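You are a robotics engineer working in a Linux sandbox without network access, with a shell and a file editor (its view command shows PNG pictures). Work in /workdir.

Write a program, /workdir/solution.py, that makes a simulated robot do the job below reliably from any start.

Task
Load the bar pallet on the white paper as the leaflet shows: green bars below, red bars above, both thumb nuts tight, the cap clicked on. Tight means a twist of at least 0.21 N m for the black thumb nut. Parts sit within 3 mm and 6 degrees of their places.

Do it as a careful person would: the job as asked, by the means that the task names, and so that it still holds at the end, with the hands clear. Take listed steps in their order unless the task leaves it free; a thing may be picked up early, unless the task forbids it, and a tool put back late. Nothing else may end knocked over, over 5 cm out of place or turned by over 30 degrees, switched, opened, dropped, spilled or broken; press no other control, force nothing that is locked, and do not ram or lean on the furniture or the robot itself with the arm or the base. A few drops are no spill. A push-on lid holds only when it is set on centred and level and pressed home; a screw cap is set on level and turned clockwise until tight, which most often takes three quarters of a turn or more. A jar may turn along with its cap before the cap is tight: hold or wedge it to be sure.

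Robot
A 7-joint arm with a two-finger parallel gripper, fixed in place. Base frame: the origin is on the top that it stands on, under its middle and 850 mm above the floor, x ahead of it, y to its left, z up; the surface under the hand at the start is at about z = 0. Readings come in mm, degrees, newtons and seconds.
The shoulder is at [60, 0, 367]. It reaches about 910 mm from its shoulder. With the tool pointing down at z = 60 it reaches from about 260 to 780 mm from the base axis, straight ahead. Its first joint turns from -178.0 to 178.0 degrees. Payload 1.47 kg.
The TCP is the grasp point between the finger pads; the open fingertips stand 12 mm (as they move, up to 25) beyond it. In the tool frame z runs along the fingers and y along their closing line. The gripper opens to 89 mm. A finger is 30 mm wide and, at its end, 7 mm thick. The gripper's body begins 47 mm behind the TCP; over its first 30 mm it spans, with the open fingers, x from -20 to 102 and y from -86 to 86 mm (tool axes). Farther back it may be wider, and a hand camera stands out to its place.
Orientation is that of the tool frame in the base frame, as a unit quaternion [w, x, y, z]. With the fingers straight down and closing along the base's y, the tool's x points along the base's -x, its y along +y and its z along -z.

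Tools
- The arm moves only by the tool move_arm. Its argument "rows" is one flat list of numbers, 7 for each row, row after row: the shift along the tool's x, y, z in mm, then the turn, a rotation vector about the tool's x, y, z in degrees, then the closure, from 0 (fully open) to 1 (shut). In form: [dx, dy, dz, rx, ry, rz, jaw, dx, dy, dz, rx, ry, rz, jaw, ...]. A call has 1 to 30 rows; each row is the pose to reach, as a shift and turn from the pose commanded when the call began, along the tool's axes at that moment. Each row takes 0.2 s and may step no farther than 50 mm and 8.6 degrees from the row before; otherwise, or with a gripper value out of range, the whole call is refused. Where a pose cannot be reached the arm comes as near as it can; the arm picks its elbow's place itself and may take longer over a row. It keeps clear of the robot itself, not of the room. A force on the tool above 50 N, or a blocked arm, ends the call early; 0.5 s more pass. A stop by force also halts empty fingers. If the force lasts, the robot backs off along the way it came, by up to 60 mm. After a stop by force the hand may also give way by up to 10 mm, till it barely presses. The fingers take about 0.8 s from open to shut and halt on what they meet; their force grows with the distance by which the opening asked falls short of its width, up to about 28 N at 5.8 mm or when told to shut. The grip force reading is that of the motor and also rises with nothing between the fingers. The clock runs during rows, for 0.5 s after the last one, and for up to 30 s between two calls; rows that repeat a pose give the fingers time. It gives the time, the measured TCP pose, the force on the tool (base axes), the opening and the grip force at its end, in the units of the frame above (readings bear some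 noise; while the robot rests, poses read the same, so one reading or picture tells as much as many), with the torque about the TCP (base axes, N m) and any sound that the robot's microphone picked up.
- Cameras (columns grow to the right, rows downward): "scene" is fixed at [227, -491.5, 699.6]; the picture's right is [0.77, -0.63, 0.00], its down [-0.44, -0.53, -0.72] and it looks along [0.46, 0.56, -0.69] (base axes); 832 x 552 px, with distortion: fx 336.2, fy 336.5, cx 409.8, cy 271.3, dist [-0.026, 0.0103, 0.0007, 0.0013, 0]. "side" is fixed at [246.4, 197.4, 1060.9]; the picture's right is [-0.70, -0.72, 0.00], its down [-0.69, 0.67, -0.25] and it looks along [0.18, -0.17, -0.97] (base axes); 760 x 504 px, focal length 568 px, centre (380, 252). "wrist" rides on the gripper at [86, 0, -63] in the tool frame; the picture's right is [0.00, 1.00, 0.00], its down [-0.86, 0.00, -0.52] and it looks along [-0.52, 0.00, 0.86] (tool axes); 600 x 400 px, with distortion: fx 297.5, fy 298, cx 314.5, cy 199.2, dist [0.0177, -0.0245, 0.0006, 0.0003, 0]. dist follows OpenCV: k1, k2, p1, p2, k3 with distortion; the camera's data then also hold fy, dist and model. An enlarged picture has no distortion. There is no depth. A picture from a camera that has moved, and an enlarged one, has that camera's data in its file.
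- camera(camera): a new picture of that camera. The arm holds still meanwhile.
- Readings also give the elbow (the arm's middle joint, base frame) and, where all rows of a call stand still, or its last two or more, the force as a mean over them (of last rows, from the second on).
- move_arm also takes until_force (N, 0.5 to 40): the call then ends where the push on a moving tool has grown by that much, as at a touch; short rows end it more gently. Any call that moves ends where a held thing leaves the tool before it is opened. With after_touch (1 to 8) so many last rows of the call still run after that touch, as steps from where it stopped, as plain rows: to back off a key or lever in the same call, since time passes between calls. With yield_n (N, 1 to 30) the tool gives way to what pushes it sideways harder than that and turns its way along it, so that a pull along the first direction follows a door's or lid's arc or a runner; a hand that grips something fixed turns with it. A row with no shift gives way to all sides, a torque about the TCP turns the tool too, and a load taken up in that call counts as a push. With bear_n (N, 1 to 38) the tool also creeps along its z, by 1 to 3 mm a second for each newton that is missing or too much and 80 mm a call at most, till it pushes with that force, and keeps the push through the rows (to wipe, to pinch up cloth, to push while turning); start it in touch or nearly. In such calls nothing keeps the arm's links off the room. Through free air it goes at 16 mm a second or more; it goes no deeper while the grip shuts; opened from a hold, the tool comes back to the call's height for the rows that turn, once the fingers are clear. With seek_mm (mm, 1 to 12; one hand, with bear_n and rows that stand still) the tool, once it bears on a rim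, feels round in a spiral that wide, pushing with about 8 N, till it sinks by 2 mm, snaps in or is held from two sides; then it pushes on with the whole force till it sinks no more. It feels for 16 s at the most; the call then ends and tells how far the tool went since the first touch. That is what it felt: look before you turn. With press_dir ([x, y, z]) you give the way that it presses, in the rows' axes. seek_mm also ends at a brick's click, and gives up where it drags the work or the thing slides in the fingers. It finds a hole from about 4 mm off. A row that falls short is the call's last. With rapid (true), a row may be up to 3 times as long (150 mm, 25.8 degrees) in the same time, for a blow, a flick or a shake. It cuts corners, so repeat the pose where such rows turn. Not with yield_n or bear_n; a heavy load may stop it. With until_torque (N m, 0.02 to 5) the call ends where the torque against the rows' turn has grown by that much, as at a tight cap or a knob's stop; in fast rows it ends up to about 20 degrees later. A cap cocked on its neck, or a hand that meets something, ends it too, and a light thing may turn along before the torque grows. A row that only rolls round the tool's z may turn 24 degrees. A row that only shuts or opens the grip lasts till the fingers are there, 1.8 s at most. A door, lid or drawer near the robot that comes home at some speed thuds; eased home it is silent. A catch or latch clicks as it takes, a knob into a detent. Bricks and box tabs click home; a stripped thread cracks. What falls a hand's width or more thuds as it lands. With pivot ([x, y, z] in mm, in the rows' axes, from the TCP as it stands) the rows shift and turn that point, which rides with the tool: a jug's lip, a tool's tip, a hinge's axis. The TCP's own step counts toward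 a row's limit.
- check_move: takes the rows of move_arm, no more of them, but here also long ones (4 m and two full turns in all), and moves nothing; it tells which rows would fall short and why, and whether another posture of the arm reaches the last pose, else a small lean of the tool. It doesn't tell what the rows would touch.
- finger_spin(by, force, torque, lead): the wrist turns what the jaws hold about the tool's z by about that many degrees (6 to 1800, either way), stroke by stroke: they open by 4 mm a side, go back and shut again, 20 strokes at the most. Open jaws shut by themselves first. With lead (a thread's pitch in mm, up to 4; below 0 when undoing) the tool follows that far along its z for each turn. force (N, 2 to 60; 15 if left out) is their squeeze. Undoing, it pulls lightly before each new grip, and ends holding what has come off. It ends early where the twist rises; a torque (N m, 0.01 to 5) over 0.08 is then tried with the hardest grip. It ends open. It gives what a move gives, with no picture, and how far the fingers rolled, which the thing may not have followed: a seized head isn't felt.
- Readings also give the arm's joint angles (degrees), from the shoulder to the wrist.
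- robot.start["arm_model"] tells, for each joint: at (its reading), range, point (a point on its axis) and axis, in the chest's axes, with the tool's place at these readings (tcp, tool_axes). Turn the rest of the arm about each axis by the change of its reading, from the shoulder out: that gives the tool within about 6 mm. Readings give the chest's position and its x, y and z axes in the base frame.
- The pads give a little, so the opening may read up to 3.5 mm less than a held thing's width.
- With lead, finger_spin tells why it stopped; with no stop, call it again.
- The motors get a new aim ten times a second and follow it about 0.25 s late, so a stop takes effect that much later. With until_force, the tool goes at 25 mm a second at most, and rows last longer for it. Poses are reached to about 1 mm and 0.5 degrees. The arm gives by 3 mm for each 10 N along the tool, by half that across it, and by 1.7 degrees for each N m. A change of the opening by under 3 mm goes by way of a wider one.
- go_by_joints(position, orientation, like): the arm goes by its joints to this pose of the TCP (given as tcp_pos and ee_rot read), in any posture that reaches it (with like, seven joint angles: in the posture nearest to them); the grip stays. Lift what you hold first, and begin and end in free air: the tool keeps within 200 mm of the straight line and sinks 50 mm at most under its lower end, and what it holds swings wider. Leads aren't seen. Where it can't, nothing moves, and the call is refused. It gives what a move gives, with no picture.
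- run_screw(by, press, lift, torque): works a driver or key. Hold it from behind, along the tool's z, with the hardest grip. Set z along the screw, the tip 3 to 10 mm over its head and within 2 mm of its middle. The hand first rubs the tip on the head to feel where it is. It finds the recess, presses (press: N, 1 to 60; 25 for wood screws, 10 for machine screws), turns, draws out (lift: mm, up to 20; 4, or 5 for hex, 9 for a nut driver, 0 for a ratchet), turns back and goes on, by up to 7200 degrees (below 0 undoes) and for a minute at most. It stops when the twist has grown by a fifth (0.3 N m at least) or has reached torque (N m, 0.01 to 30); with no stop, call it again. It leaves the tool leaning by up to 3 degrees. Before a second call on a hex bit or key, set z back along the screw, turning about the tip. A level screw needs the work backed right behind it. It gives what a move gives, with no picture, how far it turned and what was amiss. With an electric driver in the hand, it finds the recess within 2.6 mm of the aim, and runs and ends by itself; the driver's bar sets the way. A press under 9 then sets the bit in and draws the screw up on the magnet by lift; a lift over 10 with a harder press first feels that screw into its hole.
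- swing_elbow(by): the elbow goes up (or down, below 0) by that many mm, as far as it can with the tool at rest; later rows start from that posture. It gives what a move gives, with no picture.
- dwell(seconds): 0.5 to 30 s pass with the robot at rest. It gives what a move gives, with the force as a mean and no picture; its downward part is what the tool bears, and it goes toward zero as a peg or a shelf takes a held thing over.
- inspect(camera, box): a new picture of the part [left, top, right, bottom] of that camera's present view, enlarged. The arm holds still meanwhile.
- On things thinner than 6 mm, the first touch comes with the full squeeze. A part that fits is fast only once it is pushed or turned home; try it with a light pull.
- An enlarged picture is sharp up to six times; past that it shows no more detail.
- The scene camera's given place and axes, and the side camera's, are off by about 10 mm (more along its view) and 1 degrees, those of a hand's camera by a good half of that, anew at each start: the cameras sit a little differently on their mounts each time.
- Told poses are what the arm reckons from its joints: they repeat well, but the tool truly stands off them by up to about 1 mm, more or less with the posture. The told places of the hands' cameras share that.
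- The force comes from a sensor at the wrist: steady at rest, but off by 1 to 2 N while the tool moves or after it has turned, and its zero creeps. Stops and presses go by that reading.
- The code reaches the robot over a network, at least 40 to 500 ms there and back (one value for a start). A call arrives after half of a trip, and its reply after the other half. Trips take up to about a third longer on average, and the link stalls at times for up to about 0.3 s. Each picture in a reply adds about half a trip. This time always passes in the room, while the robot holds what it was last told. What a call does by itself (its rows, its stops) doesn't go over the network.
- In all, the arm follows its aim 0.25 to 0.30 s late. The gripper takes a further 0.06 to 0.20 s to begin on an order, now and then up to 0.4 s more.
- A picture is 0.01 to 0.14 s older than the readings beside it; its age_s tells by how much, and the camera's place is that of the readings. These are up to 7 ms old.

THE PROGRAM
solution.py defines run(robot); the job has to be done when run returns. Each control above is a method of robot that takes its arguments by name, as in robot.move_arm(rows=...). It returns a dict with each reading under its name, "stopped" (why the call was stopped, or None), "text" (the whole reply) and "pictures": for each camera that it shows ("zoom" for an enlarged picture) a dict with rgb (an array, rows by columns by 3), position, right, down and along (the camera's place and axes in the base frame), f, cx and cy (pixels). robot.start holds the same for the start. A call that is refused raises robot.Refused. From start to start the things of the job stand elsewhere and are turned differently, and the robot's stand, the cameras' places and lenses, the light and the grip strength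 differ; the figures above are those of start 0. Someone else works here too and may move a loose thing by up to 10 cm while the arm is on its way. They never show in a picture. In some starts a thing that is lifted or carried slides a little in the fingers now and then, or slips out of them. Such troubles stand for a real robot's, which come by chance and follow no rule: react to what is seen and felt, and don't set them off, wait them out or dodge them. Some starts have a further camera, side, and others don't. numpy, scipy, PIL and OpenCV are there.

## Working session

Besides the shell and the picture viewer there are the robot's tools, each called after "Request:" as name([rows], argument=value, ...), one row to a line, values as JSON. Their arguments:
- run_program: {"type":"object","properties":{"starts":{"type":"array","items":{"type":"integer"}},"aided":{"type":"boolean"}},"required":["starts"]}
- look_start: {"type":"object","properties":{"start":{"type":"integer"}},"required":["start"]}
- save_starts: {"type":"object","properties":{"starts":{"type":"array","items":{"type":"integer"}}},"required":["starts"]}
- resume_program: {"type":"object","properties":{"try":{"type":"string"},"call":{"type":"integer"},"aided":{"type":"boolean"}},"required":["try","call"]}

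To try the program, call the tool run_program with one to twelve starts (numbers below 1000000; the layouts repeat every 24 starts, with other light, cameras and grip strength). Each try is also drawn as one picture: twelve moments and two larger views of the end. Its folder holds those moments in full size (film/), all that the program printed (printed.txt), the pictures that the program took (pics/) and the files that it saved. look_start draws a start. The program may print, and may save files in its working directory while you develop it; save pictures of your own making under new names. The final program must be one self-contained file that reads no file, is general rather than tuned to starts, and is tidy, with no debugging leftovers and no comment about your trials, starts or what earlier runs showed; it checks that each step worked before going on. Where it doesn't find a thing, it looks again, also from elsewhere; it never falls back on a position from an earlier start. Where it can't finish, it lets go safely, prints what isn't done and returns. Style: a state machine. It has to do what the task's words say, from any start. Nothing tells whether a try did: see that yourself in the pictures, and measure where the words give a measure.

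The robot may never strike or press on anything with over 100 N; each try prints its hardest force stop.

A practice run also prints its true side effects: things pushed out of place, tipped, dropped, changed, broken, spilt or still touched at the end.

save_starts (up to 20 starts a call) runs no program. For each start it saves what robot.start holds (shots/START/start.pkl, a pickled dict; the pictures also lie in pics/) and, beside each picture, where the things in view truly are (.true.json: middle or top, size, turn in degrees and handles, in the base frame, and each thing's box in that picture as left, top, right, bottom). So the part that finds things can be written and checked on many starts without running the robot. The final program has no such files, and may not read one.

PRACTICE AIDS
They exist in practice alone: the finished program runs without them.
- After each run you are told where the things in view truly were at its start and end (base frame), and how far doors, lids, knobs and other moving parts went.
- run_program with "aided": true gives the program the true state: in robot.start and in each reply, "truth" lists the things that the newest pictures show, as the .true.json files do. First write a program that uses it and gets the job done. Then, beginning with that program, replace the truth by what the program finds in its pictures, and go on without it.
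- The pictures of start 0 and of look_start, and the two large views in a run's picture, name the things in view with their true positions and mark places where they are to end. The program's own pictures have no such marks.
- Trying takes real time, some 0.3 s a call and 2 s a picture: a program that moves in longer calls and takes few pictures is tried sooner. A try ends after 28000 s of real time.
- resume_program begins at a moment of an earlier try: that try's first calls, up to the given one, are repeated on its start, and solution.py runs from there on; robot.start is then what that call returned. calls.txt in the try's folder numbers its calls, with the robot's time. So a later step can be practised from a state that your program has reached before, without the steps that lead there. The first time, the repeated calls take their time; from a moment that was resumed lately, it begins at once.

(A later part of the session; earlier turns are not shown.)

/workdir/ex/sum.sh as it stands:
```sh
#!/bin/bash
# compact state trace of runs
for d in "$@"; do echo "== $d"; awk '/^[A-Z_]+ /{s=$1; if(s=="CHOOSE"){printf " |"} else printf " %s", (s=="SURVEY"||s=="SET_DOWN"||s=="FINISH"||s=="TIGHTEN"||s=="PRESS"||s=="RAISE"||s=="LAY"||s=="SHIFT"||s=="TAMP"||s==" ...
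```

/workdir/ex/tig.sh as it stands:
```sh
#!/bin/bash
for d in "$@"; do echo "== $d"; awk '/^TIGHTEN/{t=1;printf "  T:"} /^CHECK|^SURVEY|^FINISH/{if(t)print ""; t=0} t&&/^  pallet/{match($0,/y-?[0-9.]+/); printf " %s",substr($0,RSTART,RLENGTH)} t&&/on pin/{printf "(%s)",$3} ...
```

Request:
run_program(starts=[69,80,88,90,91,92,93,94,95,96,97,98])

```text
start 69: the program ran to its end; ended at 1614 s after 775 calls; force stops 1, the hardest at 50 N; side effects: none; picture: runs/028_start69/film.png
truly, at the start (base frame, mm): green anodised bar middle [321.0, -18.0, 17.0], turned -44.0 degrees; green anodised bar middle [356.0, -54.0, 17.0], turned -46.0 degrees; green anodised bar middle [392.0, -89.0, 17.0], turned -45.0 degrees; green anodised bar middle [427.0, -124.0, 17.0], turned -47.0 degrees; green anodised bar middle [343.0, -237.0, 13.0], turned 65.0 degrees; red anodised bar middle [416.0, 74.0, 16.0], turned -45.0 degrees; red anodised bar middle [609.0, 116.0, 13.0], turned 63.0 degrees; red anodised bar middle [485.0, 4.0, 17.0], turned -45.0 degrees; red anodised bar middle [520.0, -31.0, 17.0], turned -43.0 degrees; red anodised bar middle [586.0, -176.0, 13.0], turned 125.0 degrees; yellow divider middle [298.0, 448.0, 22.0], turned -45.0 degrees; white strap middle [475.0, 272.0, 20.0], turned -45.0 degrees; black thumb nut middle [225.0, 309.0, 8.0], turned 157.0 degrees; black thumb nut middle [354.0, 254.0, 13.0], turned 177.0 degrees; blue cap middle [354.0, 573.0, 9.0], turned 129.0 degrees; bar pallet middle [318.0, 89.0, 53.0], turned -36.0 degrees
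truly, at the end (base frame, mm): green anodised bar middle [285.0, 119.0, 25.0], turned 129.0 degrees; green anodised bar middle [206.0, 214.0, 25.0], turned -50.0 degrees; green anodised bar middle [259.0, 151.0, 25.0], turned -49.0 degrees; green anodised bar middle [233.0, 182.0, 25.0], turned 131.0 degrees; green anodised bar middle [312.0, 89.0, 25.0], turned -50.0 degrees; red anodised bar middle [234.0, 183.0, 58.0], turned 129.0 degrees; red anodised bar middle [259.0, 151.0, 58.0], turned -50.0 degrees; red anodised bar middle [286.0, 120.0, 58.0], turned 132.0 degrees; red anodised bar middle [312.0, 89.0, 58.0], turned 42.0 degrees; red anodised bar middle [207.0, 214.0, 58.0], turned -50.0 degrees; yellow divider middle [260.0, 151.0, 43.0], turned -50.0 degrees; white strap middle [260.0, 151.0, 74.0], turned -50.0 degrees; black thumb nut middle [301.0, 79.0, 86.0], turned -120.0 degrees; black thumb nut middle [196.0, 205.0, 86.0], turned -176.0 degrees; blue cap middle [249.0, 142.0, 88.0], turned 0.0 degrees; bar pallet middle [260.0, 151.0, 46.0], turned -50.0 degrees
truly, parts that move: feeder ram slides from 0 (shut) to 124 (open) mm: 0 at the start, 0 to 0 on the way, 0 at the end
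Done: the pallet is loaded, both nuts are tight and the cap has clicked on.

start 80: the program ran to its end; ended at 1268 s after 646 calls; force stops 1, the hardest at 50 N; side effects: none; picture: runs/028_start80/film.png
truly, at the start (base frame, mm): green anodised bar middle [327.0, -23.0, 17.0], turned -53.0 degrees; green anodised bar middle [356.0, -54.0, 17.0], turned -46.0 degrees; green anodised bar middle [383.0, -283.0, 13.0], turned 176.0 degrees; green anodised bar middle [427.0, -124.0, 17.0], turned -47.0 degrees; green anodised bar middle [491.0, -136.0, 17.0], turned -45.0 degrees; red anodised bar middle [414.0, 75.0, 16.0], turned -46.0 degrees; red anodised bar middle [411.0, 212.0, 21.0], turned -56.0 degrees; red anodised bar middle [485.0, 4.0, 17.0], turned -45.0 degrees; red anodised bar middle [520.0, -31.0, 17.0], turned -43.0 degrees; red anodised bar middle [613.0, -147.0, 13.0], turned -78.0 degrees; yellow divider middle [282.0, 444.0, 22.0], turned -45.0 degrees; white strap middle [498.0, 306.0, 12.0], turned -45.0 degrees; black thumb nut middle [432.0, 185.0, 16.0], turned -152.0 degrees; black thumb nut middle [616.0, 109.0, 8.0], turned -5.0 degrees; blue cap middle [118.0, 312.0, 9.0], turned -45.0 degrees; bar tray middle [438.0, -42.0, 5.0], turned -45.0 degrees
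truly, at the end (base frame, mm): green anodised bar middle [286.0, 122.0, 25.0], turned 130.0 degrees; green anodised bar middle [206.0, 215.0, 25.0], turned -49.0 degrees; green anodised bar middle [233.0, 184.0, 25.0], turned 131.0 degrees; green anodised bar middle [313.0, 91.0, 25.0], turned -49.0 degrees; green anodised bar middle [259.0, 153.0, 25.0], turned -49.0 degrees; red anodised bar middle [233.0, 184.0, 58.0], turned 129.0 degrees; red anodised bar middle [259.0, 154.0, 58.0], turned -49.0 degrees; red anodised bar middle [287.0, 122.0, 58.0], turned 132.0 degrees; red anodised bar middle [313.0, 92.0, 58.0], turned -49.0 degrees; red anodised bar middle [207.0, 215.0, 58.0], turned -50.0 degrees; yellow divider middle [260.0, 153.0, 43.0], turned -50.0 degrees; white strap middle [260.0, 154.0, 74.0], turned -50.0 degrees; black thumb nut middle [303.0, 82.0, 86.0], turned -22.0 degrees; black thumb nut middle [196.0, 207.0, 86.0], turned -146.0 degrees; blue cap middle [249.0, 144.0, 88.0], turned -149.0 degrees; bar pallet middle [260.0, 153.0, 46.0], turned -49.0 degrees
truly, parts that move: feeder ram slides from 0 (shut) to 124 (open) mm: 0 at the start, 0 to 0 on the way, 0 at the end
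Done: the pallet is loaded, both nuts are tight and the cap has clicked on.

start 88: the program ran to its end; ended at 1194 s after 537 calls; force stops 0; side effects: none; picture: runs/028_start88/film.png
truly, at the start (base frame, mm): green anodised bar middle [296.0, -39.0, 17.0], turned -44.0 degrees; green anodised bar middle [547.0, -190.0, 13.0], turned 114.0 degrees; green anodised bar middle [366.0, -111.0, 17.0], turned -45.0 degrees; green anodised bar middle [401.0, -146.0, 17.0], turned -47.0 degrees; green anodised bar middle [436.0, -182.0, 17.0], turned -44.0 degrees; red anodised bar middle [391.0, 53.0, 16.0], turned -47.0 degrees; red anodised bar middle [425.0, 18.0, 17.0], turned -44.0 degrees; red anodised bar middle [460.0, -18.0, 17.0], turned -45.0 degrees; red anodised bar middle [282.0, 249.0, 13.0], turned 95.0 degrees; red anodised bar middle [664.0, -63.0, 13.0], turned -136.0 degrees; yellow divider middle [282.0, 445.0, 22.0], turned -45.0 degrees; white strap middle [459.0, 268.0, 20.0], turned -45.0 degrees; black thumb nut middle [207.0, 428.0, 16.0], turned -89.0 degrees; black thumb nut middle [549.0, 70.0, 8.0], turned 100.0 degrees; blue cap middle [346.0, 233.0, 9.0], turned 21.0 degrees; bar pallet middle [331.0, 97.0, 55.0], turned -58.0 degrees
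truly, at the end (base frame, mm): green anodised bar middle [204.0, 217.0, 25.0], turned -46.0 degrees; green anodised bar middle [289.0, 129.0, 25.0], turned 133.0 degrees; green anodised bar middle [319.0, 100.0, 25.0], turned -46.0 degrees; green anodised bar middle [232.0, 188.0, 25.0], turned 135.0 degrees; green anodised bar middle [261.0, 159.0, 25.0], turned -47.0 degrees; red anodised bar middle [233.0, 188.0, 58.0], turned 132.0 degrees; red anodised bar middle [319.0, 100.0, 58.0], turned -46.0 degrees; red anodised bar middle [290.0, 129.0, 58.0], turned 135.0 degrees; red anodised bar middle [204.0, 217.0, 58.0], turned -46.0 degrees; red anodised bar middle [261.0, 159.0, 58.0], turned -46.0 degrees; yellow divider middle [262.0, 159.0, 43.0], turned -46.0 degrees; white strap middle [261.0, 159.0, 74.0], turned -46.0 degrees; black thumb nut middle [308.0, 90.0, 86.0], turned 11.0 degrees; black thumb nut middle [194.0, 208.0, 86.0], turned 140.0 degrees; blue cap middle [251.0, 149.0, 88.0], turned -32.0 degrees; bar pallet middle [261.0, 159.0, 46.0], turned -46.0 degrees
truly, parts that move: feeder ram slides from 0 (shut) to 124 (open) mm: 0 at the start, 0 to 0 on the way, 0 at the end
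Done: the pallet is loaded, both nuts are tight and the cap has clicked on.

start 90: the program ran to its end; ended at 1156 s after 509 calls; force stops 0; side effects: none; picture: runs/028_start90/film.png
truly, at the start (base frame, mm): green anodised bar middle [152.0, -208.0, 13.0], turned 106.0 degrees; green anodised bar middle [214.0, 10.0, 17.0], turned -91.0 degrees; green anodised bar middle [516.0, -58.0, 13.0], turned -92.0 degrees; green anodised bar middle [384.0, -249.0, 13.0], turned 94.0 degrees; green anodised bar middle [214.0, -140.0, 17.0], turned -89.0 degrees; red anodised bar middle [337.0, 279.0, 13.0], turned 36.0 degrees; red anodised bar middle [346.0, 10.0, 17.0], turned -89.0 degrees; red anodised bar middle [346.0, -40.0, 17.0], turned -90.0 degrees; red anodised bar middle [346.0, -90.0, 17.0], turned -88.0 degrees; red anodised bar middle [346.0, -140.0, 17.0], turned -91.0 degrees; yellow divider middle [513.0, 415.0, 22.0], turned -90.0 degrees; white strap middle [513.0, 165.0, 20.0], turned -90.0 degrees; black thumb nut middle [376.0, 161.0, 8.0], turned 17.0 degrees; black thumb nut middle [454.0, 485.0, 16.0], turned -68.0 degrees; blue cap middle [434.0, 73.0, 17.0], turned 156.0 degrees; bar tray middle [280.0, -40.0, 5.0], turned -90.0 degrees
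truly, at the end (base frame, mm): green anodised bar middle [222.0, 211.0, 25.0], turned 81.0 degrees; green anodised bar middle [216.0, 170.0, 25.0], turned -98.0 degrees; green anodised bar middle [228.0, 251.0, 25.0], turned -98.0 degrees; green anodised bar middle [234.0, 291.0, 25.0], turned 82.0 degrees; green anodised bar middle [240.0, 332.0, 25.0], turned -98.0 degrees; red anodised bar middle [223.0, 211.0, 58.0], turned 80.0 degrees; red anodised bar middle [215.0, 169.0, 58.0], turned -98.0 degrees; red anodised bar middle [240.0, 331.0, 58.0], turned -99.0 degrees; red anodised bar middle [228.0, 251.0, 58.0], turned -99.0 degrees; red anodised bar middle [235.0, 291.0, 58.0], turned 83.0 degrees; yellow divider middle [229.0, 251.0, 43.0], turned -99.0 degrees; white strap middle [229.0, 251.0, 74.0], turned -99.0 degrees; black thumb nut middle [202.0, 172.0, 86.0], turned -24.0 degrees; black thumb nut middle [227.0, 334.0, 86.0], turned 132.0 degrees; blue cap middle [214.0, 253.0, 88.0], turned 169.0 degrees; bar pallet middle [228.0, 251.0, 46.0], turned -99.0 degrees
truly, parts that move: feeder ram slides from 0 (shut) to 124 (open) mm: 0 at the start, 0 to 0 on the way, 0 at the end
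Done: the pallet is loaded, both nuts are tight and the cap has clicked on.

start 91: the program ran to its end; ended at 1558 s after 760 calls; force stops 0; side effects: none; picture: runs/028_start91/film.png
truly, at the start (base frame, mm): green anodised bar middle [335.0, 33.0, 17.0], turned -134.0 degrees; green anodised bar middle [300.0, -3.0, 17.0], turned -136.0 degrees; green anodised bar middle [264.0, -38.0, 17.0], turned -135.0 degrees; green anodised bar middle [229.0, -73.0, 17.0], turned -137.0 degrees; green anodised bar middle [218.0, -256.0, 13.0], turned 169.0 degrees; red anodised bar middle [554.0, 48.0, 13.0], turned 163.0 degrees; red anodised bar middle [493.0, -280.0, 13.0], turned 2.0 degrees; red anodised bar middle [386.0, -59.0, 17.0], turned 135.0 degrees; red anodised bar middle [322.0, -167.0, 17.0], turned -133.0 degrees; red anodised bar middle [121.0, -181.0, 13.0], turned -177.0 degrees; yellow divider middle [798.0, 72.0, 22.0], turned -135.0 degrees; white strap middle [621.0, -105.0, 20.0], turned -135.0 degrees; black thumb nut middle [711.0, 237.0, 8.0], turned 113.0 degrees; black thumb nut middle [505.0, -31.0, 8.0], turned -35.0 degrees; blue cap middle [709.0, 103.0, 17.0], turned -70.0 degrees; bar tray middle [311.0, -85.0, 5.0], turned -135.0 degrees
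truly, at the end (base frame, mm): green anodised bar middle [437.0, 139.0, 25.0], turned 38.0 degrees; green anodised bar middle [502.0, 190.0, 25.0], turned 40.0 degrees; green anodised bar middle [534.0, 217.0, 25.0], turned -141.0 degrees; green anodised bar middle [405.0, 114.0, 25.0], turned -142.0 degrees; green anodised bar middle [469.0, 165.0, 25.0], turned -142.0 degrees; red anodised bar middle [502.0, 190.0, 58.0], turned 39.0 degrees; red anodised bar middle [406.0, 114.0, 58.0], turned -141.0 degrees; red anodised bar middle [437.0, 139.0, 58.0], turned 41.0 degrees; red anodised bar middle [469.0, 165.0, 58.0], turned -143.0 degrees; red anodised bar middle [533.0, 216.0, 58.0], turned -140.0 degrees; yellow divider middle [469.0, 164.0, 43.0], turned -141.0 degrees; white strap middle [469.0, 165.0, 74.0], turned -141.0 degrees; black thumb nut middle [525.0, 227.0, 86.0], turned -121.0 degrees; black thumb nut middle [397.0, 125.0, 86.0], turned -56.0 degrees; blue cap middle [461.0, 176.0, 88.0], turned -54.0 degrees; bar pallet middle [469.0, 165.0, 46.0], turned -141.0 degrees
Done: the pallet is loaded, both nuts are tight and the cap has clicked on.

start 92: the program ran to its end; ended at 1080 s after 525 calls; force stops 0; side effects: none; picture: runs/028_start92/film.png
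truly, at the start (base frame, mm): green anodised bar middle [214.0, 260.0, 17.0], turned -89.0 degrees; green anodised bar middle [360.0, 374.0, 13.0], turned -8.0 degrees; green anodised bar middle [511.0, 60.0, 13.0], turned -98.0 degrees; green anodised bar middle [313.0, -41.0, 13.0], turned -56.0 degrees; green anodised bar middle [214.0, 60.0, 17.0], turned -89.0 degrees; red anodised bar middle [181.0, -32.0, 13.0], turned -75.0 degrees; red anodised bar middle [346.0, 210.0, 17.0], turned -89.0 degrees; red anodised bar middle [512.0, 164.0, 13.0], turned -80.0 degrees; red anodised bar middle [346.0, 110.0, 17.0], turned -88.0 degrees; red anodised bar middle [346.0, 60.0, 17.0], turned -91.0 degrees; yellow divider middle [513.0, 615.0, 22.0], turned -90.0 degrees; white strap middle [513.0, 365.0, 20.0], turned -90.0 degrees; black thumb nut middle [385.0, 520.0, 8.0], turned 96.0 degrees; black thumb nut middle [417.0, 409.0, 13.0], turned -23.0 degrees; blue cap middle [434.0, 268.0, 17.0], turned -179.0 degrees; bar pallet middle [218.0, 452.0, 46.0], turned -90.0 degrees
truly, at the end (base frame, mm): green anodised bar middle [219.0, 494.0, 25.0], turned 91.0 degrees; green anodised bar middle [218.0, 412.0, 25.0], turned 89.0 degrees; green anodised bar middle [218.0, 453.0, 25.0], turned -91.0 degrees; green anodised bar middle [217.0, 371.0, 25.0], turned -91.0 degrees; green anodised bar middle [218.0, 535.0, 25.0], turned -90.0 degrees; red anodised bar middle [218.0, 494.0, 58.0], turned 89.0 degrees; red anodised bar middle [218.0, 412.0, 58.0], turned 92.0 degrees; red anodised bar middle [217.0, 371.0, 58.0], turned -92.0 degrees; red anodised bar middle [218.0, 453.0, 58.0], turned -90.0 degrees; red anodised bar middle [219.0, 535.0, 58.0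], turned -91.0 degrees; yellow divider middle [218.0, 453.0, 43.0], turned -90.0 degrees; white strap middle [219.0, 454.0, 74.0], turned -90.0 degrees; black thumb nut middle [204.0, 371.0, 86.0], turned 122.0 degrees; black thumb nut middle [205.0, 535.0, 86.0], turned 85.0 degrees; blue cap middle [204.0, 453.0, 88.0], turned 5.0 degrees; bar pallet middle [218.0, 453.0, 46.0], turned -90.0 degrees
Done: the pallet is loaded, both nuts are tight and the cap has clicked on.

start 93: the program ran to its end; ended at 1509 s after 724 calls; force stops 0; side effects: none; picture: runs/028_start93/film.png
truly, at the start (base frame, mm): green anodised bar middle [321.0, -18.0, 17.0], turned -44.0 degrees; green anodised bar middle [356.0, -54.0, 17.0], turned -46.0 degrees; green anodised bar middle [392.0, -89.0, 17.0], turned -45.0 degrees; green anodised bar middle [427.0, -124.0, 17.0], turned -47.0 degrees; green anodised bar middle [343.0, -237.0, 13.0], turned 65.0 degrees; red anodised bar middle [416.0, 75.0, 16.0], turned -45.0 degrees; red anodised bar middle [609.0, 116.0, 13.0], turned 63.0 degrees; red anodised bar middle [485.0, 4.0, 17.0], turned -45.0 degrees; red anodised bar middle [520.0, -31.0, 17.0], turned -43.0 degrees; red anodised bar middle [586.0, -176.0, 13.0], turned 125.0 degrees; yellow divider middle [297.0, 448.0, 22.0], turned -45.0 degrees; white strap middle [475.0, 272.0, 20.0], turned -45.0 degrees; black thumb nut middle [225.0, 309.0, 8.0], turned 157.0 degrees; black thumb nut middle [354.0, 254.0, 13.0], turned 177.0 degrees; blue cap middle [353.0, 573.0, 9.0], turned 129.0 degrees; pallet leaflet middle [556.0, 424.0, 133.0], turned -42.0 degrees
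truly, at the end (base frame, mm): green anodised bar middle [276.0, 102.0, 25.0], turned -76.0 degrees; green anodised bar middle [238.0, 262.0, 25.0], turned -76.0 degrees; green anodised bar middle [257.0, 183.0, 25.0], turned -77.0 degrees; green anodised bar middle [247.0, 222.0, 25.0], turned 105.0 degrees; green anodised bar middle [266.0, 143.0, 25.0], turned 103.0 degrees; red anodised bar middle [247.0, 222.0, 58.0], turned 105.0 degrees; red anodised bar middle [276.0, 102.0, 58.0], turned -77.0 degrees; red anodised bar middle [267.0, 142.0, 58.0], turned 102.0 degrees; red anodised bar middle [257.0, 182.0, 58.0], turned -78.0 degrees; red anodised bar middle [238.0, 262.0, 58.0], turned -77.0 degrees; yellow divider middle [258.0, 182.0, 43.0], turned -76.0 degrees; white strap middle [257.0, 183.0, 74.0], turned -76.0 degrees; black thumb nut middle [263.0, 99.0, 86.0], turned 146.0 degrees; black thumb nut middle [224.0, 259.0, 86.0], turned -178.0 degrees; blue cap middle [244.0, 179.0, 88.0], turned -132.0 degrees; bar pallet middle [257.0, 182.0, 46.0], turned -76.0 degrees
truly, parts that move: feeder ram slides from 0 (shut) to 124 (open) mm: 0 at the start, 0 to 0 on the way, 0 at the end
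Done: the pallet is loaded, both nuts are tight and the cap has clicked on.

start 94: the program ran to its end; ended at 1067 s after 526 calls; force stops 0; side effects: none; picture: runs/028_start94/film.png
truly, at the start (base frame, mm): green anodised bar middle [260.0, -214.0, 17.0], turned -179.0 degrees; green anodised bar middle [350.0, -373.0, 13.0], turned 117.0 degrees; green anodised bar middle [160.0, -214.0, 17.0], turned -180.0 degrees; green anodised bar middle [110.0, -214.0, 17.0], turned 178.0 degrees; green anodised bar middle [172.0, -507.0, 13.0], turned -37.0 degrees; red anodised bar middle [260.0, -346.0, 17.0], turned 179.0 degrees; red anodised bar middle [210.0, -346.0, 17.0], turned -179.0 degrees; red anodised bar middle [-43.0, -189.0, 13.0], turned 103.0 degrees; red anodised bar middle [-19.0, -323.0, 13.0], turned 40.0 degrees; red anodised bar middle [60.0, -346.0, 17.0], turned 179.0 degrees; yellow divider middle [624.0, -520.0, 22.0], turned -179.0 degrees; white strap middle [374.0, -526.0, 20.0], turned -179.0 degrees; black thumb nut middle [472.0, -357.0, 8.0], turned -129.0 degrees; black thumb nut middle [700.0, -285.0, 8.0], turned 179.0 degrees; blue cap middle [613.0, -385.0, 9.0], turned -3.0 degrees; bar tray middle [160.0, -280.0, 5.0], turned -180.0 degrees
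truly, at the end (base frame, mm): green anodised bar middle [489.0, -230.0, 25.0], turned -5.0 degrees; green anodised bar middle [408.0, -222.0, 25.0], turned -7.0 degrees; green anodised bar middle [367.0, -218.0, 25.0], turned 174.0 degrees; green anodised bar middle [530.0, -235.0, 25.0], turned 174.0 degrees; green anodised bar middle [448.0, -226.0, 25.0], turned 173.0 degrees; red anodised bar middle [407.0, -223.0, 58.0], turned -5.0 degrees; red anodised bar middle [367.0, -218.0, 58.0], turned 174.0 degrees; red anodised bar middle [530.0, -236.0, 58.0], turned 174.0 degrees; red anodised bar middle [489.0, -231.0, 58.0], turned -4.0 degrees; red anodised bar middle [448.0, -226.0, 58.0], turned 173.0 degrees; yellow divider middle [448.0, -227.0, 43.0], turned 174.0 degrees; white strap middle [448.0, -227.0, 74.0], turned 174.0 degrees; black thumb nut middle [368.0, -204.0, 86.0], turned 74.0 degrees; black thumb nut middle [531.0, -221.0, 86.0], turned 81.0 degrees; blue cap middle [450.0, -213.0, 88.0], turned -42.0 degrees; bar pallet middle [448.0, -227.0, 46.0], turned 174.0 degrees
Done: the pallet is loaded, both nuts are tight and the cap has clicked on.

start 95: the program ran to its end; ended at 1222 s after 568 calls; force stops 0; side effects: none; picture: runs/028_start95/film.png
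truly, at the start (base frame, mm): green anodised bar middle [214.0, 260.0, 17.0], turned -89.0 degrees; green anodised bar middle [214.0, 210.0, 17.0], turned -91.0 degrees; green anodised bar middle [214.0, 160.0, 17.0], turned -90.0 degrees; green anodised bar middle [214.0, 110.0, 17.0], turned -92.0 degrees; green anodised bar middle [209.0, -27.0, 13.0], turned -104.0 degrees; red anodised bar middle [365.0, 454.0, 13.0], turned -13.0 degrees; red anodised bar middle [346.0, 210.0, 17.0], turned -89.0 degrees; red anodised bar middle [421.0, -39.0, 13.0], turned 67.0 degrees; red anodised bar middle [357.0, 96.0, 17.0], turned 90.0 degrees; red anodised bar middle [484.0, 186.0, 13.0], turned 89.0 degrees; yellow divider middle [518.0, 619.0, 22.0], turned -88.0 degrees; white strap middle [525.0, 369.0, 20.0], turned -88.0 degrees; black thumb nut middle [458.0, 628.0, 16.0], turned -173.0 degrees; black thumb nut middle [361.0, 352.0, 8.0], turned 162.0 degrees; blue cap middle [278.0, 724.0, 9.0], turned 30.0 degrees; pallet leaflet middle [685.0, 409.0, 133.0], turned -88.0 degrees
truly, at the end (base frame, mm): green anodised bar middle [217.0, 410.0, 25.0], turned 92.0 degrees; green anodised bar middle [216.0, 451.0, 25.0], turned -90.0 degrees; green anodised bar middle [217.0, 492.0, 25.0], turned 92.0 degrees; green anodised bar middle [216.0, 532.0, 25.0], turned -89.0 degrees; green anodised bar middle [218.0, 368.0, 25.0], turned -89.0 degrees; red anodised bar middle [216.0, 451.0, 58.0], turned -89.0 degrees; red anodised bar middle [218.0, 410.0, 58.0], turned 92.0 degrees; red anodised bar middle [216.0, 533.0, 58.0], turned -90.0 degrees; red anodised bar middle [217.0, 491.0, 58.0], turned 93.0 degrees; red anodised bar middle [217.0, 368.0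, 58.0], turned -91.0 degrees; yellow divider middle [217.0, 450.0, 43.0], turned -90.0 degrees; white strap middle [217.0, 451.0, 74.0], turned -89.0 degrees; black thumb nut middle [202.0, 533.0, 86.0], turned 53.0 degrees; black thumb nut middle [204.0, 369.0, 86.0], turned 161.0 degrees; blue cap middle [203.0, 451.0, 88.0], turned 24.0 degrees; bar pallet middle [217.0, 451.0, 46.0], turned -89.0 degrees
Done: the pallet is loaded, both nuts are tight and the cap has clicked on.

start 96: the program ran to its end; ended at 999 s after 486 calls; force stops 0; side effects: none; picture: runs/028_start96/film.png
truly, at the start (base frame, mm): green anodised bar middle [335.0, 33.0, 17.0], turned -134.0 degrees; green anodised bar middle [300.0, -3.0, 17.0], turned -136.0 degrees; green anodised bar middle [264.0, -38.0, 17.0], turned -135.0 degrees; green anodised bar middle [229.0, -73.0, 17.0], turned -137.0 degrees; green anodised bar middle [189.0, -238.0, 13.0], turned 17.0 degrees; red anodised bar middle [429.0, -61.0, 17.0], turned -136.0 degrees; red anodised bar middle [393.0, -96.0, 17.0], turned -134.0 degrees; red anodised bar middle [482.0, -226.0, 13.0], turned -136.0 degrees; red anodised bar middle [395.0, -303.0, 13.0], turned 75.0 degrees; red anodised bar middle [287.0, -202.0, 17.0], turned -136.0 degrees; yellow divider middle [802.0, 71.0, 22.0], turned -135.0 degrees; white strap middle [625.0, -105.0, 20.0], turned -135.0 degrees; black thumb nut middle [581.0, 54.0, 8.0], turned 131.0 degrees; black thumb nut middle [663.0, 161.0, 8.0], turned -75.0 degrees; blue cap middle [502.0, -27.0, 9.0], turned -151.0 degrees; bar pallet middle [474.0, 166.0, 46.0], turned -135.0 degrees
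truly, at the end (base frame, mm): green anodised bar middle [442.0, 132.0, 25.0], turned 36.0 degrees; green anodised bar middle [474.0, 157.0, 25.0], turned -143.0 degrees; green anodised bar middle [540.0, 205.0, 25.0], turned -143.0 degrees; green anodised bar middle [410.0, 107.0, 25.0], turned -142.0 degrees; green anodised bar middle [508.0, 181.0, 25.0], turned 38.0 degrees; red anodised bar middle [442.0, 131.0, 58.0], turned 39.0 degrees; red anodised bar middle [508.0, 181.0, 58.0], turned 39.0 degrees; red anodised bar middle [474.0, 157.0, 58.0], turned -145.0 degrees; red anodised bar middle [409.0, 107.0, 58.0], turned -145.0 degrees; red anodised bar middle [540.0, 206.0, 58.0], turned -143.0 degrees; yellow divider middle [475.0, 156.0, 43.0], turned -143.0 degrees; white strap middle [475.0, 156.0, 74.0], turned -143.0 degrees; black thumb nut middle [401.0, 118.0, 86.0], turned -77.0 degrees; black thumb nut middle [532.0, 217.0, 86.0], turned 19.0 degrees; blue cap middle [466.0, 168.0, 88.0], turned -173.0 degrees; bar pallet middle [475.0, 156.0, 46.0], turned -143.0 degrees
Done: the pallet is loaded, both nuts are tight and the cap has clicked on.

start 97: the program ran to its end; ended at 1345 s after 696 calls; force stops 0; side effects: none; picture: runs/028_start97/film.png
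truly, at the start (base frame, mm): green anodised bar middle [354.0, -189.0, 17.0], turned 99.0 degrees; green anodised bar middle [214.0, -40.0, 17.0], turned -91.0 degrees; green anodised bar middle [214.0, -90.0, 17.0], turned -90.0 degrees; green anodised bar middle [214.0, -140.0, 17.0], turned -92.0 degrees; green anodised bar middle [214.0, -190.0, 17.0], turned -89.0 degrees; red anodised bar middle [370.0, 168.0, 13.0], turned 34.0 degrees; red anodised bar middle [346.0, -40.0, 17.0], turned -89.0 degrees; red anodised bar middle [562.0, -92.0, 13.0], turned 33.0 degrees; red anodised bar middle [505.0, -263.0, 13.0], turned -130.0 degrees; red anodised bar middle [219.0, -309.0, 13.0], turned 104.0 degrees; yellow divider middle [528.0, 352.0, 22.0], turned -91.0 degrees; white strap middle [525.0, 102.0, 20.0], turned -91.0 degrees; black thumb nut middle [457.0, 259.0, 16.0], turned -94.0 degrees; black thumb nut middle [345.0, 365.0, 8.0], turned -178.0 degrees; blue cap middle [456.0, 39.0, 17.0], turned 71.0 degrees; strap board middle [498.0, 227.0, 8.0], turned -91.0 degrees
truly, at the end (base frame, mm): green anodised bar middle [257.0, 257.0, 25.0], turned 87.0 degrees; green anodised bar middle [248.0, 134.0, 25.0], turned -94.0 degrees; green anodised bar middle [251.0, 176.0, 25.0], turned 85.0 degrees; green anodised bar middle [261.0, 298.0, 25.0], turned -94.0 degrees; green anodised bar middle [254.0, 217.0, 25.0], turned -94.0 degrees; red anodised bar middle [252.0, 176.0, 58.0], turned 85.0 degrees; red anodised bar middle [248.0, 135.0, 58.0], turned -94.0 degrees; red anodised bar middle [257.0, 257.0, 58.0], turned 88.0 degrees; red anodised bar middle [261.0, 298.0, 58.0], turned -95.0 degrees; red anodised bar middle [254.0, 216.0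, 58.0], turned -96.0 degrees; yellow divider middle [254.0, 216.0, 43.0], turned -94.0 degrees; white strap middle [254.0, 216.0, 74.0], turned -94.0 degrees; black thumb nut middle [246.0, 299.0, 86.0], turned 122.0 degrees; black thumb nut middle [234.0, 135.0, 86.0], turned 38.0 degrees; blue cap middle [240.0, 217.0, 88.0], turned 127.0 degrees; bar pallet middle [254.0, 216.0, 46.0], turned -94.0 degrees
Done: the pallet is loaded, both nuts are tight and the cap has clicked on.

start 98: the program ran to its end; ended at 1161 s after 588 calls; force stops 0; side effects: none; picture: runs/028_start98/film.png
truly, at the start (base frame, mm): green anodised bar middle [214.0, 160.0, 17.0], turned -89.0 degrees; green anodised bar middle [352.0, 243.0, 13.0], turned 101.0 degrees; green anodised bar middle [214.0, 60.0, 17.0], turned -90.0 degrees; green anodised bar middle [214.0, 10.0, 17.0], turned -92.0 degrees; green anodised bar middle [214.0, -40.0, 17.0], turned -89.0 degrees; red anodised bar middle [346.0, 537.0, 13.0], turned -180.0 degrees; red anodised bar middle [312.0, 130.0, 17.0], turned 15.0 degrees; red anodised bar middle [508.0, 37.0, 13.0], turned 2.0 degrees; red anodised bar middle [346.0, 10.0, 17.0], turned -88.0 degrees; red anodised bar middle [394.0, -130.0, 13.0], turned -69.0 degrees; yellow divider middle [521.0, 495.0, 22.0], turned -91.0 degrees; white strap middle [517.0, 245.0, 20.0], turned -91.0 degrees; black thumb nut middle [368.0, 353.0, 8.0], turned -34.0 degrees; black thumb nut middle [448.0, 74.0, 8.0], turned -60.0 degrees; blue cap middle [452.0, 497.0, 17.0], turned 20.0 degrees; desk computer middle [323.0, -325.0, 224.0], turned -90.0 degrees
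truly, at the end (base frame, mm): green anodised bar middle [218.0, 352.0, 25.0], turned -90.0 degrees; green anodised bar middle [218.0, 311.0, 25.0], turned 90.0 degrees; green anodised bar middle [218.0, 393.0, 25.0], turned 92.0 degrees; green anodised bar middle [219.0, 269.0, 25.0], turned -88.0 degrees; green anodised bar middle [217.0, 433.0, 25.0], turned -89.0 degrees; red anodised bar middle [218.0, 393.0, 58.0], turned 89.0 degrees; red anodised bar middle [218.0, 352.0, 58.0], turned -89.0 degrees; red anodised bar middle [219.0, 311.0, 58.0], turned 93.0 degrees; red anodised bar middle [217.0, 434.0, 58.0], turned -89.0 degrees; red anodised bar middle [219.0, 270.0, 58.0], turned -89.0 degrees; yellow divider middle [218.0, 351.0, 43.0], turned -89.0 degrees; white strap middle [218.0, 352.0, 74.0], turned -89.0 degrees; black thumb nut middle [203.0, 433.0, 86.0], turned 25.0 degrees; black thumb nut middle [205.0, 269.0, 86.0], turned 63.0 degrees; blue cap middle [204.0, 351.0, 88.0], turned 43.0 degrees; bar pallet middle [218.0, 352.0, 46.0], turned -89.0 degrees
Done: the pallet is loaded, both nuts are tight and the cap has clicked on.
```

```bash
cd /workdir; ex/sum.sh runs/028*; ex/tig.sh runs/028* | cut -c1-230
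```

```text
== runs/028_start69
 SURVEY |n AP PI SET_DOWN | RAISE LAY SURVEY |g .(-0.8) |g .(0.1) |g AP PI AL AL AL AL AL AL AL AL SET_DOWN |g AP PI AL AL AL IN CH(-1.0) |g .(-0.5) |g .(-0.7) SETTLE CH(0.1) |d .(1.0) |r AP PI AL AL IN CH(-1.3) |r .(-0.7) SETTLE CH(-0.7) |r AP PI AL SURVEY |r ~(-0.9) |r .(-0.8) |r .(-0.6) |s AP PI!THUD AL AL SURVEY |s .(0.6) |n AP PI AL IN TIGHTEN(8.4)(3.7)(-0.1) CH(-0.9) |n AP PI AL SET_DOWN |n AP PI AL IN TIGHTEN(8.8)(4.4)(0.5)(0.3) CH(0.2) | SURVEY | SURVEY |c AP PI AL IN PRESS!50N CH(1.8) TAMP CH(2.0) | FINISH
== runs/028_start80
 SURVEY SURVEY | RAISE LAY SURVEY |g .(-0.6) |g .(-1.4) |g .(-0.2) |g ~(-0.9) |g .(1.1) SETTLE CH(-0.5) |d .(1.2) |r .(-0.8) |r .(-0.8) SETTLE CH(-1.1) |r ~(-1.2) |r ~(-0.6) |r .(-0.3) |s AP PI AL SET_DOWN |s .(0.7) |n AP PI AL IN TIGHTEN(9.1)(4.5)(-0.0) CH(-0.4) |n AP PI AL IN TIGHTEN(9.0)(4.2)(-0.4) CH(-0.1) |c AP PI AL IN PRESS!50N AL AL SET_DOWN |c AP PI AP |c AP PI AL IN PRESS CH(2.9) TAMP CH(1.3) | FINISH
== runs/028_start88
 SURVEY |r AP PI SET_DOWN | RAISE LAY SURVEY |g .(-1.0) |g .(-0.7) |g ~(-0.8) |g ~(-0.0) |g ~(-0.3) SETTLE CH(0.0) |d .(2.2) |r .(-0.1) |r .(-0.5) SETTLE CH(-0.6) |r .(-0.7) |r .(0.1) |r .(0.0) |s .(1.7) |n AP PI AL IN TIGHTEN(9.2)(4.4)(0.7) CH(0.2) |n AP PI AL IN~ TIGHTEN(9.5)(4.7)(0.3) CH(0.5) |c AP PI AL IN PRESS CH(2.3) TAMP CH(2.0) | FINISH
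== runs/028_start90
 SURVEY |g .(0.4) |g .(0.1) |g .(0.5) |g ~(0.7) SETTLE CH(0.4) |g AP PI AL SET_DOWN |g ~(-0.7) |d .(1.2) |r .(-0.2) SETTLE CH(-0.0) |r .(-0.3) |r .(-0.7) |r .(-0.3) |r .(-0.6) |s .(0.7) |n AP PI AL IN TIGHTEN(8.9)(4.8)(0.4)(0.3) CH(-0.2) |n AP PI AL IN TIGHTEN(8.8)(4.2)(0.3) CH(0.2) |c AP PI AL IN PRESS CH(1.5) TAMP CH(1.4) | FINISH
== runs/028_start91
 SURVEY |g .(-0.5) |g .(0.4) |g .(-0.1) |g .(0.8) SETTLE CH(0.2) |g AP PI AL SET_DOWN |g ~(-0.9) |d .(0.7) |r AP PI AL AL SURVEY |r AP PI AL SURVEY |r ~(-0.7) SETTLE CH(-0.6) |r ~(-1.5) |r .(-0.6) |r ~(-0.3) | SURVEY |r AP PI AL AL SET_DOWN SET_DOWN SET_DOWN SET_DOWN SET_DOWN |r AP PI AL AL SET_DOWN SET_DOWN SET_DOWN SET_DOWN SET_DOWN SET_DOWN |r AP |r AP |r .(-0.5) |s .(-0.1) |n AP PI AL IN~ TIGHTEN(8.9)(4.3)(0.0) CH(0.0) |n AP PI AL IN TIGHTEN(9.1)(3.7)(0.3) CH(0.2) |c AP PI AL IN PRESS CH(1.5) TAMP CH(1.4) | FINISH
== runs/028_start92
 SURVEY |g .(-0.1) |g .(-0.9) |g .(-0.6) |g .(-0.0) |g AP PI AL SET_DOWN |g AP PI AL IN~~ AL IN CH(0.3) SETTLE CH(0.4) |d .(0.3) |r .(-0.6) |r .(-0.1) SETTLE CH(-0.8) |r .(-0.8) |r .(-0.6) |r .(-0.9) |s .(0.4) |n AP PI AL IN TIGHTEN(9.0)(3.8)(0.2) CH(0.3) |n AP PI AL SET_DOWN |n AP PI AL IN TIGHTEN(8.8)(4.3)(0.1) CH(0.1) |c AP PI AL IN PRESS CH(1.8) TAMP CH(1.8) | FINISH
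== runs/028_start93
 SURVEY SURVEY | RAISE LAY SURVEY |g .(-0.3) |g .(-0.5) |g .(-1.1) |g .(-0.0) SETTLE CH(0.2) |g AP PI AL AL SET_DOWN |g AP PI AL AL IN~~ CH(0.3) |d .(0.6) |r AP PI AL AL IN CH(-1.5) SETTLE CH(-1.4) |r .(-0.6) |r AP PI AL AL AL AL IN CH(-0.7) |r AP PI AL!THUD AL SURVEY |r ~(-0.5) |r ~(-0.4) |s .(0.2) |n AP PI AL IN~ TIGHTEN(9.2)(4.8)(0.0)(-0.2) CH(-0.5) |n AP PI AL SET_DOWN |n AP PI AL IN TIGHTEN(8.2)(3.9)(-0.8) CH(-0.8) | SURVEY | SURVEY |c AP PI AL IN PRESS CH(1.6) TAMP CH(1.6) | FINISH
== runs/028_start94
 SURVEY |g .(0.4) |g .(0.0) |g .(0.1) |g ~(-1.6) |g AP PI AL IN~ AL IN~ AL IN CH(0.9) SETTLE CH(-0.3) |d .(0.8) |r .(-0.5) SETTLE CH(-0.8) |r .(-0.6) |r .(-0.7) |r .(-0.1) |r AP PI AP PI AP PI AP PI AL SET_DOWN |r .(-0.8) |s .(0.3) |n AP PI AL IN TIGHTEN(9.5)(4.2)(0.4) CH(0.3) |n AP PI AL IN TIGHTEN(8.4)(4.0)(0.4) CH(0.5) |c AP PI AL IN PRESS CH(1.7) TAMP CH(1.9) | FINISH
== runs/028_start95
 SURVEY |g .(-0.4) |g .(0.1) |g AP!R |g .(0.4) |g AP PI AL SET_DOWN |g AP PI AL IN~~ CH(-1.4) |g AP PI AL IN~~ CH(0.2) SETTLE CH(-0.2) |d .(0.5) |r AP PI AL IN~~~ CH(-0.4) |r .(-0.2) SETTLE CH(-0.6) |r .(-0.7) |r .(-0.3) |r AP PI AL IN~ AL IN~~ CH(-0.7) |s .(0.5) |n AP PI AL IN TIGHTEN(8.8)(3.6)(0.1) CH(0.1) |n AP PI AL SET_DOWN |n AP PI AL IN TIGHTEN(9.1)(4.0)(-0.3) CH(-0.2) |c AP PI AL SET_DOWN |c AP PI AL IN PRESS CH(2.0) TAMP CH(1.7) | FINISH
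== runs/028_start96
 SURVEY |g .(0.3) |g .(0.1) |g .(-0.6) |g .(0.1) SETTLE CH(0.6) |g AP PI AL SET_DOWN |g ~(-1.8) |d .(1.1) |r ~(-1.7) |r .(-1.0) SETTLE CH(-0.8) |r .(-0.3) |r .(-0.8) |r .(-0.3) |s .(0.3) |n AP PI AL IN TIGHTEN(8.7)(4.0)(-0.4) CH(-0.1) |n AP PI AL IN TIGHTEN(8.9)(4.3)(0.4) CH(-0.1) |c AP PI AL IN PRESS CH(1.9) TAMP CH(1.9) | FINISH
== runs/028_start97
 SURVEY |r AP PI SET_DOWN | SHIFT SURVEY |g .(0.0) |g .(0.2) |g ~(0.2) SETTLE CH(-0.6) |g AP PI AL SET_DOWN |g .(-0.8) |g AP PI AL SET_DOWN |g ~(-1.9) |d .(1.0) |r .(-1.1) SETTLE CH(-1.0) |r .(0.0) |r .(-0.2) |r ~(-0.7) |r ~(-0.7) |s AP PI AL SURVEY |s .(1.0) |n AP PI AL!THUD SURVEY |n AP PI AL IN TIGHTEN(8.8)(5.0)(0.6)(-0.0) CH(-0.1) |n AP PI AL IN TIGHTEN(9.0)(4.0)(-0.2) CH(0.2) |c AP PI AL IN~ PRESS CH(1.8) TAMP CH(1.9) | FINISH
== runs/028_start98
 SURVEY |g .(-0.7) |g .(0.8) |g AP PI AL SET_DOWN |g .(-0.8) |g AP PI AL SURVEY |g AP PI AL SET_DOWN |g ~(-0.9) SETTLE CH(-0.7) |g AP PI AL SET_DOWN |g .(-1.1) |d .(1.6) |r .(-0.9) SETTLE CH(-0.5) |r AP PI AL AL IN~ CH(-1.5) |r AP PI AL IN~ AL IN CH(-1.4) |r AP PI AL AL IN CH(-0.6) |r .(-0.4) |s .(1.3) |n AP PI AL IN~ TIGHTEN(8.8)(3.7)(-0.1) CH(-0.8) |n AP PI AL IN TIGHTEN(8.7)(4.1)(-0.2) CH(-0.5) |c AP PI AL IN PRESS CH(1.8) TAMP CH(1.2) | FINISH
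== runs/028_start69
  T: y131.2(8.4) [0.2:1150/7] y131.1(3.7) [0.2:1023/8T] [0.37:0/2T] y131.2(-0.1)
  T: y131.2(8.8) [0.2:1120/7] y131.1(4.4) [0.2:1044/8T] [0.37:8/2] y130.1(0.5) [0.2:1/2T] [0.37:8/1] [0.36:8/1] [0.34:0/2T] y129.6(0.3)
== runs/028_start80
  T: y131.6(9.1) [0.2:1150/7] y131.6(4.5) [0.2:1024/8T] [0.37:8/1] [0.36:8/1] [0.34:8/1] [0.32:0/2T] y130.8(-0.0)
  T: y130.8(9.0) [0.2:1100/7] y130.7(4.2) [0.2:1071/8T] [0.37:8/1] [0.36:0/2T] y130.8(-0.4)
== runs/028_start88
  T: y136.0(9.2) [0.2:1160/7] y136.0(4.4) [0.2:1022/8T] [0.37:8/1] [0.36:8/1] [0.34:8/1] [0.32:0/2T] y134.5(0.7)
  T: y134.0(9.5) [0.2:1130/7] y134.2(4.7) [0.2:1029/8T] [0.37:0/2T] y134.1(0.3)
== runs/028_start90
  T: y89.9(8.9) [0.2:1040/7] y89.9(4.8) [0.2:1040/7] y89.9(0.4) [0.2:101/3T] [0.37:8/2] y81.8(0.3)
  T: y81.3(8.8) [0.2:1180/7] y81.2(4.2) [0.2:967/7T] [0.37:8/1] [0.36:0/2T] y81.3(0.3)
== runs/028_start91
  T: y46.6(8.9) [0.2:1140/7] y46.1(4.3) [0.2:1027/8T] [0.37:8/1] [0.36:8/1] [0.34:0/2T] y44.4(0.0)
  T: y43.8(9.1) [0.2:1170/7] y43.9(3.7) [0.2:993/8T] [0.37:0/2T] y38.6(0.3)
== runs/028_start92
  T: y90.9(9.0) [0.2:1180/7] y90.9(3.8) [0.2:948/7T] [0.37:8/1] [0.36:8/1] [0.34:0/2T] y90.1(0.2)
  T: y89.6(8.8) [0.2:1170/7] y89.5(4.3) [0.2:993/8T] [0.37:8/1] [0.36:8/1] [0.34:0/2T] y89.5(0.1)
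== runs/028_start93
  T: y104.4(9.2) [0.2:1040/7] y103.7(4.8) [0.2:1050/7] y103.5(0.0) [0.2:83/3T] [0.37:0/2T] y103.7(-0.2)
  T: y103.6(8.2) [0.2:1130/7] y103.5(3.9) [0.2:1028/8T] [0.37:0/2T] y103.6(-0.8)
== runs/028_start94
  T: y0.8(9.5) [0.2:1180/7] y0.8(4.2) [0.2:1003/8T] [0.37:0/2T] y-5.3(0.4)
  T: y-5.9(8.4) [0.2:1170/7] y-5.9(4.0) [0.2:992/8T] [0.37:0/2T] y-6.0(0.4)
== runs/028_start95
  T: y91.7(8.8) [0.2:1180/7] y91.8(3.6) [0.2:949/7T] [0.37:8/1] [0.36:8/1] [0.34:0/2T] y91.1(0.1)
  T: y90.8(9.1) [0.2:1170/7] y90.8(4.0) [0.2:993/8T] [0.37:8/1] [0.36:8/1] [0.34:0/2T] y90.8(-0.3)
== runs/028_start96
  T: y44.6(8.7) [0.2:1140/7] y44.7(4.0) [0.2:1028/8T] [0.37:8/1] [0.36:8/2] y37.5(-0.4)
  T: y37.0(8.9) [0.2:1170/7] y37.0(4.3) [0.2:1017/8T] [0.37:8/1] [0.36:8/1] [0.34:8/1] [0.32:0/2T] y37.0(0.4)
== runs/028_start97
  T: y89.7(8.8) [0.2:1030/7] y89.8(5.0) [0.2:1040/7] y89.7(0.6) [0.2:100/3T] [0.37:8/1] [0.36:8/1] [0.34:0/2T] y89.4(-0.0)
  T: y89.4(9.0) [0.2:1140/7] y89.2(4.0) [0.2:1027/8T] [0.37:0/2T] y85.8(-0.2)
== runs/028_start98
  T: y90.5(8.8) [0.2:1130/7] y90.5(3.7) [0.2:1053/8T] [0.37:8/1] [0.36:0/2T] y90.7(-0.1)
  T: y90.2(8.7) [0.2:1170/7] y89.9(4.1) [0.2:992/8T] [0.37:8/1] [0.36:0/2T] y91.0(-0.2)
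```

```bash
cd /workdir; for s in 69 80; do grep -v " camera \| inspect " runs/028_start$s/log.txt | grep -B12 -A8 "passed its limit" | sed "s/'until_force': /uf/; s/STOP stopped in row/row/; s/: touchw.*//" | cut -c1-170; echo; done
```

```text
   #750 1580s go_by_ [290.7 175.  200.3] F [-2.2 -1.9  0.7] o 19.9  [ 36 -23   1 163   0  41  -4]  
   #751 1582s go_by_ [248.6 143.3 175.7] F [-2.4 -1.7  0.5] o 19.9  [ 36 -32   1 174   1  38  -5]  
   #752 1582s move_a [248.3 142.9 155.9] F [-1.9 -1.5  0.3] o 19.9    
  held (array([ 1.8, -0.2, 23.1]), [0.0, -0.0, -1.0]) 0.97
  pallet True [260.5 151.4  -0.9] y129.6 t0.0 0.87
  pin 2 goal [248.5 141.1 109.2] y41.4 t0.0
INSERT cap
   #756 1586s move_a [248.7 140.7 125.3] F [-1.9 -2.6  0.5] o 19.9    
   #757 1589s move_a [248.5 141.9 112.6] F [-0.2  0.2  1.9] o 19.9 {uf4}  row 9
PRESS cap
   #758 1592s move_a [249.8 142.2 103.4] F [0.9 1.4 0.2] o 19.7 {uf24}  row 9
   #759 1593s move_a [249.2 142.  106. ] F [ 1.4  3.6 -1. ] o 19.7    
   #760 1594s move_a [250.  142.7 103.6] F [1.7 2.  1.1] o 19.7 {uf32}  row 5: the force on the tool passed its limit at 50 N (the  {'heard': 'snap'}
CHECK cap
   #761 1596s move_a [249.9 142.6 103.3] F [ 0.2 -0.2  0.2] o 27.6    
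   #762 1598s move_a [250.  142.4 164.8] F [ 0.1  0.  -0.6] o 27.6    
  pallet True [260.1 151.2  -0.9] y129.8 t0.0 0.94
  on pin 1.8 ((1.0), [0.2, -0.6])
  forced
TAMP cap
   #766 1601s move_a [250.1 142.8 164.9] F [ 0.  -0.1 -0.5] o 0.0    

ALIGN cap
   #562 1146s go_by_ [247.1 142.4 174.5] F [ 0.2  0.3 -0.1] o 19.9  [ 37 -33   0 174   1  38 -16]  
   #563 1147s move_a [247.  142.1 154.7] F [-0.3  0.3 -0.3] o 19.9    
  held (array([ 1.1,  0.4, 22.2]), [0.0, -0.001, -1.0]) 1.0
  pallet True [257.4 151.2  -1.6] y130.9 t0.1 0.93
  pin 2 goal [245.8 141.2 107.6] y52.3 t0.1
INSERT cap
   #567 1150s move_a [245.7 141.3 124.3] F [-0.4 -0.2 -0.3] o 19.9    
   #568 1152s move_a [246.5 141.5 111. ] F [0.5 1.7 0.9] o 19.9 {uf4}  row 9
PRESS cap
   #569 1155s move_a [246.6 142.2 102.9] F [1.7 1.3 0.9] o 19.9 {uf24}  row 9
   #570 1156s move_a [246.7 142.  105.9] F [ 2.5  2.1 -0.3] o 19.9    
   #571 1158s move_a [247.5 142.3 103.1] F [0.5 1.3 3.1] o 19.9 {uf32}  row 6: the force on the tool passed its limit at 50 N (the  
   #572 1158s move_a [247.2 142.6 105.7] F [0.6 0.6 0.1] o 19.9    
   #573 1160s move_a [247.4 142.9 102.6] F [-3.5 -2.3 27.8] o 19.9 {uf36}   
   #574 1161s move_a [247.1 142.7 102.8] F [2.  1.9 5.1] o 19.9    
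   #575 1163s move_a [244.9 141.5 130.9] F [ 0.1 -0.2 -0.4] o 19.9    
ALIGN cap
   #576 1164s go_by_ [245.7 142.3 173.6] F [ 0.3  0.6 -0.4] o 19.9  [ 36 -33   1 175   1  38  15]  
   #577 1165s move_a [245.1 141.4 153.2] F [ 0.1 -0.1 -0.2] o 19.9    
  held (array([-0.1,  0.8, 15.3]), [0.001, -0.001, -1.0]) 1.0
```

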